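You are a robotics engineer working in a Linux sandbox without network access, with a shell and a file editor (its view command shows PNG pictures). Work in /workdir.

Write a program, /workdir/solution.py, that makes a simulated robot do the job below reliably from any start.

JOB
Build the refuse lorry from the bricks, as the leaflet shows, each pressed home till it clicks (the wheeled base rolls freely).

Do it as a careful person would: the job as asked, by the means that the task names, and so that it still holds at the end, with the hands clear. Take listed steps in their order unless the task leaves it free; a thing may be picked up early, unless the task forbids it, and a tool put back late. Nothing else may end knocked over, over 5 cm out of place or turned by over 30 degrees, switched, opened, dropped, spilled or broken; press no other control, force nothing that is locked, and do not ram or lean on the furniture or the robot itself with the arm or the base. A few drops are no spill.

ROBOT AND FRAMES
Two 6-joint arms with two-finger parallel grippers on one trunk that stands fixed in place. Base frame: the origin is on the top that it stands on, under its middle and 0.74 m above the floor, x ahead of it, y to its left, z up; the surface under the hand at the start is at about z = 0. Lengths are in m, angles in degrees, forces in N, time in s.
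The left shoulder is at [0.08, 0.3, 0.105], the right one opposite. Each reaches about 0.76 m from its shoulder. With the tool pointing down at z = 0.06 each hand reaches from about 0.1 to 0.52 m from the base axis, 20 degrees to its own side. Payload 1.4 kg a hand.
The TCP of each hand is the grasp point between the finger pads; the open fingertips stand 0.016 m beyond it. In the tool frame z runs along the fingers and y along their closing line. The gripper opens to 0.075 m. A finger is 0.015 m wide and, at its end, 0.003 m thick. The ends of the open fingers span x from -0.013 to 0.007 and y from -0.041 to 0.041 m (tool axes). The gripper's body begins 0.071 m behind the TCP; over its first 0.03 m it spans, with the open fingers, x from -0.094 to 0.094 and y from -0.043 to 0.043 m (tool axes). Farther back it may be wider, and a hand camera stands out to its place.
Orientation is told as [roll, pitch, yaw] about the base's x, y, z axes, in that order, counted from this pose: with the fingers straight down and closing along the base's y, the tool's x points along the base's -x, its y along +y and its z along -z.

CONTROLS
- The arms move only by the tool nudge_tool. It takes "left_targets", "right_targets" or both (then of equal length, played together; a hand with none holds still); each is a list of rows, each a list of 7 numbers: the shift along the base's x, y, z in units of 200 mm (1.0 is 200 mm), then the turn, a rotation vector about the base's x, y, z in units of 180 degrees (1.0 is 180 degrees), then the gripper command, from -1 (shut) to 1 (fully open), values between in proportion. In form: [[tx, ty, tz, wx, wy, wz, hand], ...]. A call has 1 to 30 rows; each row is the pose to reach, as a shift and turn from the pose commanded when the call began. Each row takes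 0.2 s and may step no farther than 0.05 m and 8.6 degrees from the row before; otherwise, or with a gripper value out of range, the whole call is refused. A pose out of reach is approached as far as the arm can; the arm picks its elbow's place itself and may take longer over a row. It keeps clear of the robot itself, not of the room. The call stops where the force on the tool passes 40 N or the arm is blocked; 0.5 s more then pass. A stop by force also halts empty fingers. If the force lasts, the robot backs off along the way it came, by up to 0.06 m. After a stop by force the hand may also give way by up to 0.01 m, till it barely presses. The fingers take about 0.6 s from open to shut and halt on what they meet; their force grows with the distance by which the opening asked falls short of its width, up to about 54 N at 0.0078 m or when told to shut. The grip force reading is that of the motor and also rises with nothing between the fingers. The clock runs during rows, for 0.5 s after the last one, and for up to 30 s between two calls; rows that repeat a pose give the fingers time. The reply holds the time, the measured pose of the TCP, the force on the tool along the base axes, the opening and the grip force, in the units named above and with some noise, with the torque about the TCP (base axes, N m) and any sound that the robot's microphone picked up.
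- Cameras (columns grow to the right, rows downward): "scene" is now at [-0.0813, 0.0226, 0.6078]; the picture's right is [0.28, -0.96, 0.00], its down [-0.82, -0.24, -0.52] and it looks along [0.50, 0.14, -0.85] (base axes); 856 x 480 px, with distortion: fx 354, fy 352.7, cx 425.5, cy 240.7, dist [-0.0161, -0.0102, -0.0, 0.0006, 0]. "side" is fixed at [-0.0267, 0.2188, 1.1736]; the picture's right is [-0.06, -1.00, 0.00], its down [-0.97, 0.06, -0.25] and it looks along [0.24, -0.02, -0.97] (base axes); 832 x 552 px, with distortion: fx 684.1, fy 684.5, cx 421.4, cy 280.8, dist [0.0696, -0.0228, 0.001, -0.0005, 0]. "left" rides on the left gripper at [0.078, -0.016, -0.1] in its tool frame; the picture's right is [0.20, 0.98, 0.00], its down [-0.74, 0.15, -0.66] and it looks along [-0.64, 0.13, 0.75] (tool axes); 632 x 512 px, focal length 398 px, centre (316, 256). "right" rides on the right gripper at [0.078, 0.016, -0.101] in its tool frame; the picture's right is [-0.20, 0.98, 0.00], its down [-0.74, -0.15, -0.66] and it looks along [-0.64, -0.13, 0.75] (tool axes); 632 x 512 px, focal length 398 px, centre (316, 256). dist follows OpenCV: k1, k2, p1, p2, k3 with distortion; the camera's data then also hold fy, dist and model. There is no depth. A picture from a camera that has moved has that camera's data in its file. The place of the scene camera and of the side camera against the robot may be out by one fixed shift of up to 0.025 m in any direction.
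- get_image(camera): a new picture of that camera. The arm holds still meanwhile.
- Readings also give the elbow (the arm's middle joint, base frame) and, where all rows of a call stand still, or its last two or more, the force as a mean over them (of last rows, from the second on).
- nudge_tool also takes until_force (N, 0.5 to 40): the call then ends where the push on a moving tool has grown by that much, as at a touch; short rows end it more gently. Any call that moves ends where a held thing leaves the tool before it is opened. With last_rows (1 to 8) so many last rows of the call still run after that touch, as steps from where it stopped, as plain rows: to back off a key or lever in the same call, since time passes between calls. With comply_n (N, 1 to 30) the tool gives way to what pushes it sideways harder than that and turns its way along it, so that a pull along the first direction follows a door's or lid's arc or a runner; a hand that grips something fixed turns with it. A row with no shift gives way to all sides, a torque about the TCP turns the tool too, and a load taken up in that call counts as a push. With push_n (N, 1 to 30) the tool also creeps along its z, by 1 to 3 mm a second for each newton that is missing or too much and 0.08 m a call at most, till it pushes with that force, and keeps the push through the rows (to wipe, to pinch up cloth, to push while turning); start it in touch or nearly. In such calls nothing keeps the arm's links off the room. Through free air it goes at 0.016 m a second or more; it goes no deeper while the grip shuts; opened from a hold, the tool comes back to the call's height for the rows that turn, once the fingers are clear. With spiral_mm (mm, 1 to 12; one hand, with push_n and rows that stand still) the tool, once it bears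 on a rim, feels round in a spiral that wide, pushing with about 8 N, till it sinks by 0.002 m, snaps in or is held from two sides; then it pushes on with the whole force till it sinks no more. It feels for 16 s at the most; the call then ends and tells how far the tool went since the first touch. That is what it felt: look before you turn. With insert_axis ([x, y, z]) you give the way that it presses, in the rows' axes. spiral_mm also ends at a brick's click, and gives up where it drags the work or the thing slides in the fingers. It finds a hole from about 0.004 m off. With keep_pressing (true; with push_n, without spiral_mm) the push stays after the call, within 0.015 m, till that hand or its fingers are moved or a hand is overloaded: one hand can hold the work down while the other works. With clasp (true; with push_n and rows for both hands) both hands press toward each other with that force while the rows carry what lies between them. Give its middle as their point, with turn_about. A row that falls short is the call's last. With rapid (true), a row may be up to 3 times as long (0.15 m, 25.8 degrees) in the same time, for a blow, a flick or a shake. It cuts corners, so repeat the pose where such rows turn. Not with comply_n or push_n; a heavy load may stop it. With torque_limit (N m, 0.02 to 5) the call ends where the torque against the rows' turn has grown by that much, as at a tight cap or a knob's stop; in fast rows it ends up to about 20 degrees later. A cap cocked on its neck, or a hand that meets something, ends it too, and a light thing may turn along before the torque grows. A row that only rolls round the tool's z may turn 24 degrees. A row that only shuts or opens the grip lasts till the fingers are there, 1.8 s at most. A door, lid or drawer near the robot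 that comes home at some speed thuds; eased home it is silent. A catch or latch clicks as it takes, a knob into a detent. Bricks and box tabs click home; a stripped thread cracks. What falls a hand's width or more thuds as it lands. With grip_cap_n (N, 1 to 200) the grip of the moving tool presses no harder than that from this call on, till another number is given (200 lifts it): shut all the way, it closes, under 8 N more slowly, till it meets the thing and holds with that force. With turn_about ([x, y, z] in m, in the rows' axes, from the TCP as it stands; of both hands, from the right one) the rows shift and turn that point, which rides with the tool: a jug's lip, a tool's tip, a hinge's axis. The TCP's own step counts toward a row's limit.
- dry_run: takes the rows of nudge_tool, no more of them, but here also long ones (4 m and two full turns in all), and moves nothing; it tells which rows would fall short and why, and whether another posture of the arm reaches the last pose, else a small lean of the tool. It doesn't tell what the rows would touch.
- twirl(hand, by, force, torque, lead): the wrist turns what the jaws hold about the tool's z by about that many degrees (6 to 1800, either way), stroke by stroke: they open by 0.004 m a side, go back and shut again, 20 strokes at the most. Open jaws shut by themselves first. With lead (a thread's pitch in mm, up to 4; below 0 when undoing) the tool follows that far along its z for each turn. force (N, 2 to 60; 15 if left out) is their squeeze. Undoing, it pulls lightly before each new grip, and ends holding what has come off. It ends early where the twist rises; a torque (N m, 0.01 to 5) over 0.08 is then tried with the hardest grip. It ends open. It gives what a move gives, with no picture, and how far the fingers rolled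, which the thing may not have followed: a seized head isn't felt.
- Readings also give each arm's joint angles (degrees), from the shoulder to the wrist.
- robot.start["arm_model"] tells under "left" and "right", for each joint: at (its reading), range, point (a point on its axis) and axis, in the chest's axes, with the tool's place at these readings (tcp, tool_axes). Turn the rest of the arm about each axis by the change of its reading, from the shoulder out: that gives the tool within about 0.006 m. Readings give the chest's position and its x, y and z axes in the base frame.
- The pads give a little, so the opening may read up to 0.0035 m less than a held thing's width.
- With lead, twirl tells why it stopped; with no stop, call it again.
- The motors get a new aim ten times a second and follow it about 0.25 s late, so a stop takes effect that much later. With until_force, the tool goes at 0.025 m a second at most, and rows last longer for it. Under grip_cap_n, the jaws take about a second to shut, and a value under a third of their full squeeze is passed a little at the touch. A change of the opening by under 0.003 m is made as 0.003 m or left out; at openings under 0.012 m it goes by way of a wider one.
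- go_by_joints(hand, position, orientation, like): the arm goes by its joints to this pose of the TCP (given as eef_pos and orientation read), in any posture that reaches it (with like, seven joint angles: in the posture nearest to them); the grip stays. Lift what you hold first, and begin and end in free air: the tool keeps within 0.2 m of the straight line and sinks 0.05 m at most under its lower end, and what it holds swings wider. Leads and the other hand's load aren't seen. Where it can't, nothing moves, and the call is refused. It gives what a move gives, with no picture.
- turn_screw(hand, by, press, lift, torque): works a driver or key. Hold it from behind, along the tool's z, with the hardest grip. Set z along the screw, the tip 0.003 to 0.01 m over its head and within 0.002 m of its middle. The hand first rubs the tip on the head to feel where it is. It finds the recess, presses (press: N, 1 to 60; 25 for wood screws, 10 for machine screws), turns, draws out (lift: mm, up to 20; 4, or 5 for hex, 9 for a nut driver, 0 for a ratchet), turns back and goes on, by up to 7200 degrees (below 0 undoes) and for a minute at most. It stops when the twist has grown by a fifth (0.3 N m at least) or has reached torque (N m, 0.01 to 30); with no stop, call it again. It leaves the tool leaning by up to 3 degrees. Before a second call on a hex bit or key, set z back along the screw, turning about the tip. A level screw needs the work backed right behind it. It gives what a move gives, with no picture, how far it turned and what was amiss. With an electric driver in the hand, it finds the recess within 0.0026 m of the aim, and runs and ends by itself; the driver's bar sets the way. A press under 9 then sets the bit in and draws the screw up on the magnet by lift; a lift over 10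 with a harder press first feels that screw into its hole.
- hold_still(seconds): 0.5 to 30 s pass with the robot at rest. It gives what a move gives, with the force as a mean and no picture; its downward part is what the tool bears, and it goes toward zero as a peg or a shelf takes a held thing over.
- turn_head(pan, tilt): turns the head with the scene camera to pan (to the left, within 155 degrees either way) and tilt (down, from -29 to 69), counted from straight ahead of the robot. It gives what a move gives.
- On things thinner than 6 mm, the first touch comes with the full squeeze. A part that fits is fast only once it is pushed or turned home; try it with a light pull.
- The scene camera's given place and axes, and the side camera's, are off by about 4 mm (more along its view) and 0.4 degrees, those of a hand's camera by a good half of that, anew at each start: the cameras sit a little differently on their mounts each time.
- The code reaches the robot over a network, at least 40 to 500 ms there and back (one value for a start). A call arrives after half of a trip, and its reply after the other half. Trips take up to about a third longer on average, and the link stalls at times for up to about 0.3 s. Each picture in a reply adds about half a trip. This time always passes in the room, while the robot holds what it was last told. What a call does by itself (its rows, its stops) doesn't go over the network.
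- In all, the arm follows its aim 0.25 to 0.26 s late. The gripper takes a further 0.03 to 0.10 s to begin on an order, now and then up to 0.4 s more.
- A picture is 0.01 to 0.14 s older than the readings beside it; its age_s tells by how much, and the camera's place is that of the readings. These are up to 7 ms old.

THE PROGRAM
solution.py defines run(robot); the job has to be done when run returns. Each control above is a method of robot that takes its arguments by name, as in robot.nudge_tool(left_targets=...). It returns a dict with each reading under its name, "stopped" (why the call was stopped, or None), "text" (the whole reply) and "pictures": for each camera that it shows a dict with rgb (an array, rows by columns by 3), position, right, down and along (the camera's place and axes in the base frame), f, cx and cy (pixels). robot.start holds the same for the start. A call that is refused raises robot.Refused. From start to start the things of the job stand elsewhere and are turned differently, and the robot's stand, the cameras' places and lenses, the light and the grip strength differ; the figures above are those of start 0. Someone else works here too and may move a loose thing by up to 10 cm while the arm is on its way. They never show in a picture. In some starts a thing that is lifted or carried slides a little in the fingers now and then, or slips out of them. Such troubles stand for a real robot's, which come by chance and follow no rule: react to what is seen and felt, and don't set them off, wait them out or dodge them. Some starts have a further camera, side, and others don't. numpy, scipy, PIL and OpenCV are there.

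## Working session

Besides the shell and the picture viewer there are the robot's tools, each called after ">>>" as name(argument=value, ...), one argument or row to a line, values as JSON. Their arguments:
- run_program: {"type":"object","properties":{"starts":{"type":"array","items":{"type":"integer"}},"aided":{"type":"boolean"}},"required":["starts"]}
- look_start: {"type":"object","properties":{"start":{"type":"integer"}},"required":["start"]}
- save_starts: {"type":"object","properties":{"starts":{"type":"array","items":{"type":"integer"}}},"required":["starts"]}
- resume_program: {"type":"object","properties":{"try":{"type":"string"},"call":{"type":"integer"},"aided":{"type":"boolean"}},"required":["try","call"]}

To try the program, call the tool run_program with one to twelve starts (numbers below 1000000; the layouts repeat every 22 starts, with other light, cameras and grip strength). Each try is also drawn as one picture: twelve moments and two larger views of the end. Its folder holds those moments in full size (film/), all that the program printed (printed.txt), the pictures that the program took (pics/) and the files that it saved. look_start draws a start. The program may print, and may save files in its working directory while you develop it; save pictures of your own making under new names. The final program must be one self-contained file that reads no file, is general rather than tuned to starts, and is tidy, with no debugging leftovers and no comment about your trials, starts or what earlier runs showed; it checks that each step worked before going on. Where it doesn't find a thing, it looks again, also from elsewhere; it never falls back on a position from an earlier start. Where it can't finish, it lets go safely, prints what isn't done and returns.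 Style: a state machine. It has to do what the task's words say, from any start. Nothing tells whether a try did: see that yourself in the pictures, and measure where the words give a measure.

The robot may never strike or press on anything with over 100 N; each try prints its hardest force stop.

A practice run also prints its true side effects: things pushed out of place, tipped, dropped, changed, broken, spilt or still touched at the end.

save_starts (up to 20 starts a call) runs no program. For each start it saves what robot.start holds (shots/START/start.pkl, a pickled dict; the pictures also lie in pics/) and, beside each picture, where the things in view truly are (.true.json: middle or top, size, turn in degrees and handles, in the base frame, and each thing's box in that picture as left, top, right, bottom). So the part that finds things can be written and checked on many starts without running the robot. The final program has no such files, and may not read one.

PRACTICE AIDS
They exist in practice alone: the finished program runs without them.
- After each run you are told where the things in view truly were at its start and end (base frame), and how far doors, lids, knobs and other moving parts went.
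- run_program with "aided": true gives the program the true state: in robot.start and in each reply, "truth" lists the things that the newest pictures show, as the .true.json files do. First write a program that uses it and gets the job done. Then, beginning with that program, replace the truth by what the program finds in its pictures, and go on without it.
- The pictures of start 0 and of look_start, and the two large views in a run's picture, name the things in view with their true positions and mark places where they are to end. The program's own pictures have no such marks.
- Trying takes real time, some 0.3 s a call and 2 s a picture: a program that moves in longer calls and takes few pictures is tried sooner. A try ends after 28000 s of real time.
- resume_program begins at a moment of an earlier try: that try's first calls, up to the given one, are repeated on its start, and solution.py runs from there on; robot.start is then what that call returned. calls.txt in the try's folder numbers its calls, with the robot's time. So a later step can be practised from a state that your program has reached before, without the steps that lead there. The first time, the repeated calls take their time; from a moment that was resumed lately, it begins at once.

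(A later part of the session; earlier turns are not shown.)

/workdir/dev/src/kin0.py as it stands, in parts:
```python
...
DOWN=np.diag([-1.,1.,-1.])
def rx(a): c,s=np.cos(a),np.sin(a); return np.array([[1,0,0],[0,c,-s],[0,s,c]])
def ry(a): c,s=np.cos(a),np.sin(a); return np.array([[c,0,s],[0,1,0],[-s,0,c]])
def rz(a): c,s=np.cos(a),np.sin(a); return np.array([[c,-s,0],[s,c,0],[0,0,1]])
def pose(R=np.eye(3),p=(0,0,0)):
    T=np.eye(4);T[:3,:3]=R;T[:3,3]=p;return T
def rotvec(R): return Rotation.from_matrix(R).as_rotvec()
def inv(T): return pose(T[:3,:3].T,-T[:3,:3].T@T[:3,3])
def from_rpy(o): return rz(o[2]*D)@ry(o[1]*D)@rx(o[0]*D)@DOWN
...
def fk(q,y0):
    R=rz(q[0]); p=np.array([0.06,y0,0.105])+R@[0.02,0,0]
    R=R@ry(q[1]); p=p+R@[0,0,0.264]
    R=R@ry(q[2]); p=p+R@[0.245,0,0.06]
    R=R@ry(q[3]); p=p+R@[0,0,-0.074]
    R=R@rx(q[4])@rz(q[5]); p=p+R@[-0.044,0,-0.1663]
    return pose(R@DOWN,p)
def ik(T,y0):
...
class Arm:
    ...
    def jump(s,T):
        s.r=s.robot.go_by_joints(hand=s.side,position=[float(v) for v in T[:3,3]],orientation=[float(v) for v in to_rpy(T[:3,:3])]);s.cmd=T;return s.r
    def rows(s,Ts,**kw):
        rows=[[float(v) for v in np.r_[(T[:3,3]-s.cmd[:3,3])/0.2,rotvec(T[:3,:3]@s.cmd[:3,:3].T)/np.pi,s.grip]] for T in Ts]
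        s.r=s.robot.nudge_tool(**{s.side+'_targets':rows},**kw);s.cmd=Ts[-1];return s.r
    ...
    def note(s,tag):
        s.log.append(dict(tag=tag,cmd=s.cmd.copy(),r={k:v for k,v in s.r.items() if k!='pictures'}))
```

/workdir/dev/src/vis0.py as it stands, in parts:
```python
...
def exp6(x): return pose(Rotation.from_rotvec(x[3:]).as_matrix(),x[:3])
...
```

```bash
cd /workdir/dev; cat > /tmp/t.py <<'E'
import sys; sys.path[:0]=['/workdir/dev/src','/workdir/dev']
from kin0 import *; from vis0 import *
from scipy.optimize import least_squares
np.set_printoptions(precision=2,suppress=True,linewidth=200)
V=pickle.load(open('views.pkl','rb'))
def rd(e): return pose(from_rpy(e['r']['left_orientation']),e['r']['left_eef_pos'])
M=np.mean([inv(rd(v[4]))@v[0] for v in V],0);U,_,W=np.linalg.svd(M[:3,:3]);M[:3,:3]=U@W
Q=np.array([ik(v[0]@inv(M),0.3) for v in V]);Qc=np.array([ik(v[4]['cmd'],0.3) for v in V])
dirs=np.sign(np.diff(np.r_[Qc[:1],Qc],axis=0))
print('lag',np.median((Qc-Q)*dirs,0)/D,np.std((Qc-Q)*dirs,0)/D)
W0=pose(rz(156*D),[0.338,0.219,DECK])
def grav(q):
    def pot(q):
        z1=0.264*np.cos(q[1]);R=ry(q[1]+q[2]);z2=z1+(R@[0.245,0,0.06])[2];R2=R@ry(q[3]);z3=z2+(R2@[0,0,-0.074])[2];R3=R2@rx(q[4])@rz(q[5]);z4=z3+(R3@[0,0,-0.05])[2]
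        return 9.8*(1.47*z1/2+0.98*(z1+z2)/2+0.47*z2+0.4*z3+0.7*z4)
    return np.array([-(pot(q+1e-5*np.eye(6)[i])-pot(q))/1e-5 for i in range(6)])
G=np.array([grav(q) for q in Q]);print('g',G.mean(0),G.std(0))
def res(x,use):
    x=x*use;r=[]
    for v,q,d,g in zip(V,Q,dirs,G):
        T=fk(q+x[:6]*D+x[6:12]*D*d+x[12:18]*D*g+x[24:30]*D*(q-Q.mean(0)),0.3)@M@exp6(x[18:24]*[MM,MM,MM,D,D,D])
        E=inv(W0@pose(rz(x[32]*D),[x[30]*MM,x[31]*MM,x[33]*MM]))@T@v[1]
        r.append(np.r_[E[:3,3]/MM,rotvec(E[:3,:3])/D*4])
    return np.r_[np.ravel(r),x[:18]*0.1,x[18:21]*0.2,x[21:24],x[24:30]*.1,x[30:]*1]
for name,idx in [('off',[0]),('off+bl',[0,1]),('off+mount',[0,3]),('off+bl+mount',[0,1,3]),('off+g+mount',[0,2,3]),('+g',[0,1,2,3]),('+scale',[0,1,2,3,4])]:
    use=np.zeros(34);use[30:]=1
    for i in idx: use[6*i:6*i+6]=1
    s=least_squares(res,np.zeros(34),args=(use,));r=s.fun[:270].reshape(-1,6)
    print(name,'rms',r.std(0)/[1,1,1,4,4,4]);
    if len(idx)>2:print('   ',*[s.x[6*i:6*i+6] for i in idx],s.x[30:])
E
python3 /tmp/t.py
```

```text
lag [0.2  0.73 0.81 0.8  0.69 0.64] [0.17 0.31 0.37 0.28 0.25 0.23]
g [0.   4.54 5.22 0.15 0.01 0.  ] [0.   2.13 0.25 0.25 0.08 0.  ]
off rms [1.31 1.14 0.67 0.24 0.19 0.17]
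off+bl rms [1.27 1.16 0.67 0.21 0.16 0.07]
off+mount rms [0.51 0.66 0.71 0.22 0.19 0.17]
off+bl+mount rms [0.54 0.32 0.63 0.19 0.17 0.06]
    [-0.62 -0.41  0.41 -2.41  1.09  3.55] [-0.17 -0.   -0.03 -0.07 -0.12 -0.07] [-1.5   1.47 -0.69 -0.09 -0.12  0.02] [-6.82 -0.93  0.01  1.29]
off+g+mount rms [0.5  0.66 0.52 0.18 0.14 0.18]
    [-0.61 -1.26  6.48 -2.34  1.03  3.54] [ 0.    0.03 -1.09  1.71  1.92 -0.  ] [-1.46  0.61  0.22 -0.08 -0.09  0.03] [-4.06 -0.56 -0.01  1.  ]
+g rms [0.5  0.43 0.5  0.18 0.13 0.06]
    [-0.61 -1.17  5.52 -2.3   1.06  3.55] [-0.14 -0.03 -0.04 -0.04 -0.08 -0.07] [-0.    0.03 -0.92  1.5   1.65  0.  ] [-1.52  0.84  0.18 -0.09 -0.1   0.04] [-4.5  -0.61  0.01  1.24]
+scale rms [0.41 0.37 0.52 0.17 0.12 0.07]
    [-0.62 -5.    7.91 -2.94  1.04  3.54] [-0.16 -0.01 -0.03 -0.06 -0.09 -0.05] [-0.    0.81 -1.23  2.37  5.63  0.  ] [-1.57  2.01 -1.   -0.09 -0.11  0.03] [ 0.2  -6.15 -0.41  0.53  1.44 -0.05] [-2.96 -0.41 -0.01  0.63]
```

```bash
cd /workdir/dev; cat > /tmp/t.py <<'E'
import sys; sys.path[:0]=['/workdir/dev/src','/workdir/dev']
from kin0 import *; from vis0 import *
np.set_printoptions(precision=2,suppress=True,linewidth=200)
L=pickle.load(open('../runs/005_start0/log.pkl','rb'));S=pickle.load(open('sweep.pkl','rb'))
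def rd(e): return pose(from_rpy(e['r']['left_orientation']),e['r']['left_eef_pos'])
Ms=np.array([inv(rd(e))@s[1] for e,s in zip(L,S)]);M=Ms.mean(0);U,_,W=np.linalg.svd(M[:3,:3]);M[:3,:3]=U@W
d=np.array([np.r_[(m@inv(M))[:3,3]/MM,rotvec((m@inv(M))[:3,:3])/D] for m in Ms]);print('read vs cam',d.std(0))
q0=ik(L[0]['cmd'],0.3)
Wm=S[0][1]@S[0][2]
for j in range(6):
    I=[i for i,e in enumerate(L) if e['tag'][0]=='sweep' and e['tag'][1]==j]
    Q=np.array([ik(S[i][1]@inv(M),0.3)-q0 for i in I])/D
    Qt=np.array([ik(Wm@inv(S[i][2])@inv(M),0.3)-q0 for i in I])/D
    c=np.array([L[i]['tag'][2]*0.5 for i in I])
    print('j',j,'lag',c-Q[:,j]);print('  true-read',Qt[:,j]-Q[:,j]); print('   others std',Q.std(0))
E
python3 /tmp/t.py
```

```text
read vs cam [0.2  0.18 0.15 0.03 0.05 0.04]
j 0 lag [ 0.26  0.36  0.36  0.33  0.36  0.24 -0.1  -0.37 -0.52 -0.43 -0.43 -0.48 -0.56 -0.5  -0.53 -0.53 -0.49 -0.47 -0.12  0.19  0.21  0.24  0.34  0.47]
  true-read [0.04 0.01 0.04 0.01 0.03 0.02 0.19 0.39 0.37 0.41 0.4  0.42 0.38 0.39 0.46 0.44 0.42 0.46 0.25 0.06 0.03 0.06 0.03 0.04]
   others std [1.66 0.05 0.08 0.07 0.02 0.08]
j 1 lag [-0.55 -0.09  0.42  0.9   1.07  1.23  0.73  0.23 -0.23 -0.73 -1.19 -1.6  -1.6  -1.39 -1.26 -1.34 -1.37 -1.65 -1.14 -0.66 -0.17  0.24  0.75  0.85]
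  true-read [ 0.03 -0.04 -0.05 -0.09 -0.02  0.04  0.05  0.05  0.11  0.09  0.13  0.12  0.01  0.1  -0.06 -0.14 -0.1  -0.17 -0.14 -0.22 -0.13 -0.23 -0.27 -0.21]
   others std [0.11 1.27 0.06 0.07 0.04 0.02]
j 2 lag [ 0.57  0.81  0.61  0.32  0.81  0.79  0.31 -0.21 -0.78 -0.58 -0.57 -0.56 -0.87 -0.86 -0.63 -0.98 -0.63 -1.03 -0.54 -0.04  0.44  0.17  0.69  0.78]
  true-read [ 0.14  0.11  0.03  0.1   0.06  0.01  0.13  0.02 -0.05  0.   -0.07  0.04  0.21  0.13  0.26  0.05  0.33  0.33  0.3   0.33  0.36  0.31  0.26  0.11]
   others std [0.05 0.04 1.5  0.08 0.03 0.02]
j 3 lag [ 0.3   0.32  0.23  0.71  0.49  0.9   0.18 -0.22 -0.56 -0.32 -0.78 -0.62 -0.4  -0.4  -0.61 -0.31 -0.52 -0.54 -0.03  0.1   0.27  0.41  0.59  0.59]
  true-read [-0.06 -0.16 -0.08 -0.12 -0.11 -0.17 -0.27 -0.14 -0.13  0.08 -0.01  0.07 -0.05  0.13  0.05  0.1   0.17  0.27  0.05  0.01 -0.02 -0.06 -0.21 -0.13]
   others std [0.03 0.05 0.09 1.6  0.02 0.02]
j 4 lag [ 0.72  0.78  0.56  0.4   0.62  0.44 -0.04 -0.41 -0.9  -0.68 -0.71 -0.51 -0.95 -0.76 -0.82 -0.89 -0.72 -0.8  -0.27  0.16  0.33  0.48  0.61  0.66]
  true-read [-0.06 -0.13 -0.12 -0.12 -0.15 -0.13 -0.06  0.02  0.03  0.05  0.07  0.05  0.11  0.09  0.07  0.14  0.11  0.08  0.06 -0.02 -0.09 -0.11 -0.08 -0.17]
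   others std [0.05 0.03 0.04 0.09 1.62 0.02]
j 5 lag [ 0.3   0.27  0.74  0.68  0.57  0.7   0.23 -0.26 -0.71 -0.65 -0.57 -0.46 -0.47 -0.43 -0.29 -0.71 -0.71 -0.68 -0.14  0.32  0.76  0.81  0.71  0.84]
  true-read [-0.12 -0.21 -0.22 -0.09 -0.21 -0.14 -0.13 -0.1  -0.05 -0.09 -0.04 -0.11 -0.1  -0.1  -0.12 -0.07 -0.13 -0.12 -0.1  -0.13 -0.2  -0.25 -0.19 -0.2 ]
   others std [0.05 0.04 0.05 0.03 0.05 1.64]
```

```bash
cd /workdir
cat dev/src/kin0.py > solution.py; cat >> solution.py <<'E'
def run(robot):
    a=Arm(robot,'left')
    P=np.array([t['centre'][:2] for t in robot.start['truth']])
    best=max(((np.linalg.norm(P-[0.06+0.3*np.cos(z),0.3+0.3*np.sin(z)],axis=1).min(),z) for z in np.arange(-1.3,1.3,0.05)))
    az=best[1];p=np.array([0.06+0.3*np.cos(az),0.3+0.3*np.sin(az),0]);print(best,p)
    a.grip=-1
    for tw in (0,80):
        R=rz(az+tw*D)@DOWN
        a.jump(pose(R,p+[0,0,0.08]))
        for z in (0.05,0.03,0.02,0.015,0.01,0.005,0,-0.005,-0.01,-0.015,-0.02,-0.01,0,0.01,0.03,0.06):
            r=a.rows([pose(R,p+[0,0,z])]*3);a.note(('press',tw,z))
            if r['stopped']: print(r['stopped']);break
            if abs(r['left_contact_force'][2])>30: break
        a.rows([a.cmd+pose(np.zeros((3,3)),[0,0,0.04])*np.c_[np.zeros((4,3)),[1,1,1,0]]])
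        a.jump(pose(R,p+[0,0,0.05]))
        r=a.rows([pose(R,p+[0,0,0.0])],until_force=3);a.note(('touch',tw,0))
        if tw==0: print([l for l in r['text'].split('\n') if not l.startswith(('right','chest'))])
        for n in (5,10,20):
            r=a.rows([a.cmd]*8,push_n=n);a.note(('push',tw,n))
        if tw==0: print([l for l in r['text'].split('\n') if not l.startswith(('right','chest'))])
        r=a.rows([a.cmd]*3);a.note(('after',tw,0))
        robot.nudge_tool(left_targets=[[0,0,0.2,0,0,0,-1],[0,0,0.4,0,0,0,-1]])
    pickle.dump(a.log,open('log.pkl','wb'))
E
```

```text
(no output)
```

>>> run_program(
  starts=[3],
  aided=true,
)

```text
start 3: the program ran to its end; ended at 83 s after 50 calls; force stops 0; side effects: none; picture: runs/007_start3/film.png
truly, at the start (base frame, m): dark grey wheeled base middle [0.338, 0.219, 0.018], turned 156.0 degrees; green two-by-four brick middle [0.278, 0.4, 0.012], turned 142.0 degrees; green two-by-four brick middle [0.321, -0.02, 0.012], turned -172.0 degrees; black two-by-four building plate middle [0.161, -0.142, 0.005], turned -177.0 degrees; black two-by-four building plate middle [0.398, 0.056, 0.005], turned 168.0 degrees; orange two-by-four brick middle [0.25, -0.117, 0.012], turned 105.0 degrees; white two-by-four building plate middle [0.254, 0.542, 0.005], turned -111.0 degrees; white two-by-four building plate middle [0.141, 0.41, 0.005], turned 4.0 degrees; green two-by-four brick middle [0.175, 0.667, 0.012], turned 179.0 degrees; green two-by-four brick middle [0.162, 0.245, 0.012], turned -62.0 degrees; green two-by-four sloped brick middle [0.181, 0.129, 0.012], turned -19.0 degrees; green two-by-four brick middle [0.1, 0.143, 0.012], turned 104.0 degrees; orange one-by-four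 brick middle [0.346, 0.492, 0.012], turned 178.0 degrees; orange one-by-four brick middle [0.152, 0.489, 0.012], turned -10.0 degrees; white one-by-four window frame middle [0.537, 0.47, 0.021], turned -94.0 degrees; grey two-by-four building tile middle [0.475, 0.597, 0.003], turned 45.0 degrees
truly, at the end (base frame, m): dark grey wheeled base middle [0.338, 0.219, 0.018], turned 156.0 degrees; green two-by-four brick middle [0.278, 0.4, 0.012], turned 142.0 degrees; green two-by-four brick middle [0.321, -0.02, 0.012], turned -172.0 degrees; black two-by-four building plate middle [0.161, -0.142, 0.005], turned -177.0 degrees; black two-by-four building plate middle [0.398, 0.056, 0.005], turned 168.0 degrees; orange two-by-four brick middle [0.25, -0.117, 0.012], turned 105.0 degrees; white two-by-four building plate middle [0.254, 0.542, 0.005], turned -111.0 degrees; white two-by-four building plate middle [0.141, 0.41, 0.005], turned 4.0 degrees; green two-by-four brick middle [0.175, 0.667, 0.012], turned 179.0 degrees; green two-by-four brick middle [0.162, 0.245, 0.012], turned -62.0 degrees; green two-by-four sloped brick middle [0.181, 0.129, 0.012], turned -19.0 degrees; green two-by-four brick middle [0.1, 0.143, 0.012], turned 104.0 degrees; orange one-by-four brick middle [0.346, 0.492, 0.012], turned 178.0 degrees; orange one-by-four brick middle [0.152, 0.489, 0.012], turned -10.0 degrees; white one-by-four window frame middle [0.537, 0.47, 0.021], turned -94.0 degrees; grey two-by-four building tile middle [0.475, 0.597, 0.003], turned 45.0 degrees
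(np.float64(0.1249020224738213), np.float64(-1.3)) [0.14024965 0.01093254 0.        ]
['t: 31.2', 'left_eef_pos: [0.1384, 0.0085, 0.0171]', 'left_orientation: [-0.6, -0.5, -75.1]', 'left_contact_force: [-0.3, 0.6, -0.8]', 'left_moment: [0.0, 0.01, 0.0]', 'left_finger_gap: 0.0', 'left_finger_force: 44.8', 'left_joint angles: [74.7, 20.1, 0.0, 105.9, 53.5, 89.4, -0.4]', 'left_elbow: [0.0891, 0.1929, 0.3531]', "left joints allow a turn about the tool's z of: [120.0, -120.0]", 'head pan, tilt: [20.8, 57.6]', "stopped in row 1 (left hand): the force on the tool changed by as much as was asked; the commanded pose now lies on the row's line, as far along as the tool got"]
['t: 38.9', 'left_eef_pos: [0.1389, 0.0081, 0.0159]', 'left_orientation: [-0.6, -1.0, -75.0]', 'left_contact_force: [-0.5, -0.7, 19.5]', 'left_mean force: [-0.22, -1.43, 17.21]', 'left_moment: [0.09, 0.04, -0.02]', 'left_finger_gap: 0.0', 'left_finger_force: 44.3', 'left_joint angles: [74.6, 19.7, 0.0, 106.6, 52.7, 89.4, -0.4]', 'left_elbow: [0.089, 0.1951, 0.354]', "left joints allow a turn about the tool's z of: [70.0, -120.0]", 'head pan, tilt: [20.8, 57.6]']
```

```bash
cd /workdir/dev; cat > /tmp/t.py <<'E'
import sys; sys.path[:0]=['/workdir/dev/src','/workdir/dev']
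from kin0 import *; from vis0 import *
np.set_printoptions(precision=2,suppress=True,linewidth=200)
L=pickle.load(open('../runs/007_start3/log.pkl','rb'))
def rd(e): return pose(from_rpy(e['r']['left_orientation']),e['r']['left_eef_pos'])
def jac(q):
    T=fk(q,.3);J=[]
    for i in range(6):
        U=fk(q+1e-6*np.eye(6)[i],.3);J.append(np.r_[U[:3,3]-T[:3,3],rotvec(U[:3,:3]@T[:3,:3].T)]/1e-6)
    return np.array(J).T
for e in L:
    q=ik(rd(e),.3);qc=ik(e['cmd'],.3);F=np.r_[e['r'].get('left_mean force',e['r']['left_contact_force']),e['r']['left_moment']]
    print(e['tag'],(rd(e)[:3,3]*1000).round(1),'dq',(qc-q)/D,'F',F[:3].round(1),'tau',-jac(q).T@F,'pitch',round(q[1:4].sum()/D,1),round(q[4]/D,1))
E
python3 /tmp/t.py
```

```text
('press', 0, 0.05) [138.3   9.9  54.9] dq [ 0.15  0.26  0.83 -0.99  0.6   0.47] F [ 0.1 -0.9  0.7] tau [0.07 0.19 0.36 0.14 0.06 0.01] pitch -0.1 -0.6
('press', 0, 0.03) [138.5   9.4  36.4] dq [ 0.13  0.78  0.58 -0.77  0.61  0.48] F [-0.4 -0.1  1. ] tau [ 0.17  0.25  0.17 -0.07  0.07  0.03] pitch -0.6 -0.6
('press', 0, 0.02) [138.7   9.7  27.1] dq [ 0.09  1.02  0.45 -0.78  0.61  0.53] F [-0.3 -0.1  0.9] tau [ 0.12  0.23  0.16 -0.05  0.07  0.  ] pitch -0.7 -0.6
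('press', 0, 0.015) [139.3   8.4  22.2] dq [ 0.04  0.86  0.71 -0.78  0.61  0.48] F [-0.1 -0.1  1.1] tau [ 0.07  0.32  0.25 -0.02  0.03  0.03] pitch -0.8 -0.6
('press', 0, 0.01) [138.9   7.5  17.4] dq [ 0.14  0.85  0.81 -0.76  0.61  0.37] F [0.2 0.  1. ] tau [-0.05  0.28  0.2  -0.05 -0.02  0.02] pitch -0.9 -0.6
('press', 0, 0.005) [139.1   7.9  16.6] dq [ 0.09  1.2   1.33 -1.74  0.61  0.42] F [-0.4 -0.8  6.4] tau [ 0.23  1.82  1.41 -0.14  0.12  0.02] pitch -0.8 -0.6
('press', 0, 0) [138.9   7.9  16.4] dq [ 0.14  1.66  1.89 -2.76  0.61  0.48] F [-0.  -1.2  9.9] tau [ 0.13  2.8   2.19 -0.22  0.12 -0.  ] pitch -0.8 -0.6
('press', 0, -0.005) [138.9   7.9  16.3] dq [ 0.14  2.14  2.45 -3.79  0.61  0.48] F [ 0.4 -1.6 13.4] tau [ 0.04  3.88  3.08 -0.22  0.05  0.02] pitch -0.8 -0.6
('press', 0, -0.01) [138.8   7.9  16.1] dq [ 0.15  2.63  2.97 -4.8   0.61  0.46] F [ 0.2 -1.  16.4] tau [ 0.05  4.64  3.41 -0.52  0.07  0.02] pitch -0.8 -0.6
('press', 0, -0.015) [138.8   7.7  15.6] dq [ 0.16  3.34  3.16 -5.41  0.61  0.46] F [ 0.  -1.  19.6] tau [ 0.1   5.56  4.03 -0.63  0.1   0.01] pitch -1.1 -0.6
('press', 0, -0.02) [139.    7.8  15.4] dq [ 0.11  3.87  3.63 -6.41  0.61  0.4 ] F [-0.5 -0.4 22.3] tau [ 0.24  6.27  4.33 -0.89  0.16  0.02] pitch -1.1 -0.6
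('press', 0, -0.01) [139.1   7.8  15.7] dq [ 0.1   2.83  2.64 -4.38  0.61  0.42] F [-0.5 -0.8 17.8] tau [ 0.24  5.    3.58 -0.63  0.16  0.  ] pitch -1.1 -0.6
('press', 0, 0) [139.2   7.9  16.1] dq [ 0.07  1.98  1.44 -2.23  0.61  0.44] F [-0.4 -1.2 11.5] tau [ 0.23  3.27  2.53 -0.25  0.12 -0.03] pitch -1.2 -0.6
('press', 0, 0.01) [139.1   8.1  16.5] dq [ 0.08  1.15  0.22 -0.17  0.61  0.43] F [-0.7  0.1  4.7] tau [ 0.23  1.33  0.84 -0.23  0.16 -0.01] pitch -1.2 -0.6
('press', 0, 0.03) [137.1  15.1  24.1] dq [ 0.1  -0.37 -1.12  0.48  0.59  0.41] F [-0.   0.6 -0.7] tau [-0.   -0.2  -0.28 -0.06 -0.    0.04] pitch 1.0 -0.6
('press', 0, 0.06) [138.2  12.   52.8] dq [ 0.06 -1.06 -0.48  0.44  0.59  0.45] F [ 0.1 -0.1 -1.1] tau [ 0.01 -0.31 -0.19  0.07  0.01  0.03] pitch 1.1 -0.6
('touch', 0, 0) [138.4   8.5  17.1] dq [ 0.19  1.59  2.11 -3.2   0.6   0.42] F [-0.3  0.6 -0.8] tau [ 0.04 -0.29 -0.38 -0.13  0.03 -0.01] pitch -0.5 -0.6
('push', 0, 5) [139.3   8.1  16.4] dq [ 0.05  1.5   2.08 -2.98  0.6   0.46] F [-0.3 -0.9  4.8] tau [ 0.18  1.42  1.17 -0.03  0.1   0.01] pitch -0.6 -0.6
('push', 0, 10) [139.3   8.1  16.3] dq [ 0.05  1.49  2.07 -2.96  0.6   0.46] F [-0.  -1.4  9.5] tau [ 0.13  2.77  2.24 -0.11  0.09 -0.01] pitch -0.6 -0.6
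('push', 0, 20) [138.9   8.1  15.9] dq [ 0.11  1.84  1.55 -2.4   0.61  0.4 ] F [-0.2 -1.4 17.2] tau [ 0.2   4.88  3.67 -0.46  0.14 -0.01] pitch -1.0 -0.6
('after', 0, 0) [138.9   8.1  15.9] dq [ 0.11  1.84  1.55 -2.4   0.61  0.4 ] F [-0.4 -1.  20.1] tau [ 0.21  5.66  4.08 -0.68  0.13 -0.01] pitch -1.0 -0.6
('press', 80, 0.05) [138.8   9.2  55.4] dq [ 0.24  0.55  0.6  -0.52  0.32  0.58] F [ 0.1 -0.5  0.6] tau [0.09 0.15 0.24 0.05 0.08 0.05] pitch -0.6 -0.3
('press', 80, 0.03) [138.7   8.8  36.8] dq [ 0.32  0.78  0.68 -0.71  0.25  0.5 ] F [0.  0.2 0.9] tau [ 0.03  0.2   0.11 -0.09  0.    0.06] pitch -0.8 -0.3
('press', 80, 0.02) [139.4   7.7  27.3] dq [ 0.26  0.7   0.92 -0.77  0.29  0.55] F [-0.1  0.2  1. ] tau [ 0.05  0.25  0.12 -0.07  0.06  0.04] pitch -0.9 -0.3
('press', 80, 0.015) [139.5   7.2  22.7] dq [ 0.3   0.86  0.85 -0.63  0.25  0.52] F [-0.2  0.1  0.8] tau [ 0.05  0.2   0.1  -0.07  0.08  0.  ] pitch -1.1 -0.3
('press', 80, 0.01) [139.1   7.6  17.7] dq [ 0.35  0.91  0.78 -0.72  0.22  0.46] F [-0.4  0.1  0.9] tau [ 0.15  0.24  0.14 -0.06  0.11  0.05] pitch -1.0 -0.2
('press', 80, 0.005) [139.    8.   15.8] dq [ 0.32  1.4   0.95 -1.27  0.25  0.49] F [0.2 0.5 6. ] tau [-0.1   1.62  1.17 -0.16  0.17  0.01] pitch -1.1 -0.3
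('press', 80, 0) [138.8   7.9  15.6] dq [ 0.32  1.86  1.56 -2.38  0.35  0.5 ] F [0.6 1.1 9.2] tau [-0.22  2.48  1.73 -0.31  0.23  0.08] pitch -1.0 -0.3
('press', 80, -0.005) [138.6   7.8  15.4] dq [ 0.3   2.36  2.13 -3.48  0.44  0.41] F [ 0.8  1.5 12.2] tau [-0.32  3.23  2.22 -0.45  0.29  0.09] pitch -1.0 -0.4
('press', 80, -0.01) [138.2   7.8  15.2] dq [ 0.15  2.89  2.6  -4.51  0.85  0.46] F [ 1.6  2.3 16.3] tau [-0.59  4.35  2.98 -0.6   0.32  0.12] pitch -1.0 -0.9
('press', 80, -0.015) [138.2   7.9  15. ] dq [-0.21  3.47  2.97 -5.47  1.49  0.5 ] F [ 2.   3.  19.8] tau [-0.76  5.31  3.61 -0.69  0.46  0.14] pitch -1.0 -1.5
('press', 80, -0.02) [138.3   7.9  14.8] dq [-0.42  4.11  3.33 -6.37  1.84  0.59] F [ 2.1  3.6 23.1] tau [-0.85  6.11  4.08 -0.93  0.57  0.16] pitch -1.1 -1.8
('press', 80, -0.01) [138.4   7.9  15.1] dq [-0.43  2.95  2.31 -4.19  1.84  0.61] F [ 1.7  2.4 17.8] tau [-0.68  4.74  3.29 -0.61  0.43  0.07] pitch -1.1 -1.8
('press', 80, 0) [138.5   8.   15.4] dq [-0.46  1.89  1.18 -2.    1.84  0.64] F [ 1.2  1.9 11.4] tau [-0.48  3.09  2.09 -0.39  0.32  0.08] pitch -1.1 -1.8
('press', 80, 0.01) [138.5   8.1  15.6] dq [-0.46  0.91 -0.05  0.21  1.84  0.64] F [0.2 1.6 4.3] tau [-0.17  1.14  0.52 -0.32  0.16  0.07] pitch -1.1 -1.8
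('press', 80, 0.03) [139.6  13.2  24.8] dq [-0.28 -0.81 -0.41  0.33  0.44  0.6 ] F [ 0.2  0.4 -1.2] tau [-0.06 -0.34 -0.34 -0.02 -0.08  0.03] pitch 0.9 -0.4
('press', 80, 0.06) [140.5  11.9  54.7] dq [-0.35 -0.92 -0.28  0.4   0.47  0.67] F [ 0.3  0.1 -1. ] tau [-0.05 -0.2  -0.15  0.08 -0.09  0.04] pitch 0.8 -0.5
('touch', 80, 0) [140.1  11.3  15.9] dq [-0.26  2.07  1.32 -2.82  0.51  0.57] F [0.2 0.4 2.1] tau [-0.08  0.56  0.37 -0.08  0.02  0.03] pitch -0.6 -0.5
('push', 80, 5) [140.1  11.2  15.5] dq [-0.24  1.95  1.38 -2.85  0.47  0.45] F [0.2 0.9 4.8] tau [-0.08  1.22  0.73 -0.27  0.14  0.09] pitch -0.5 -0.5
('push', 80, 10) [140.2  11.5  15.5] dq [-0.28  1.99  1.32 -2.84  0.47  0.49] F [ 0.9  1.1 10. ] tau [-0.35  2.69  1.92 -0.3   0.25  0.05] pitch -0.5 -0.5
('push', 80, 20) [139.8  11.3  15. ] dq [-0.5   1.98  1.11 -2.58  1.01  0.4 ] F [ 2.1  2.7 17.8] tau [-0.77  4.67  3.19 -0.69  0.3   0.14] pitch -0.5 -1.0
('after', 80, 0) [139.8  11.3  15. ] dq [-0.5   1.98  1.11 -2.58  1.01  0.4 ] F [ 2.3  3.2 20.2] tau [-0.93  5.35  3.63 -0.77  0.38  0.1 ] pitch -0.5 -1.0
```

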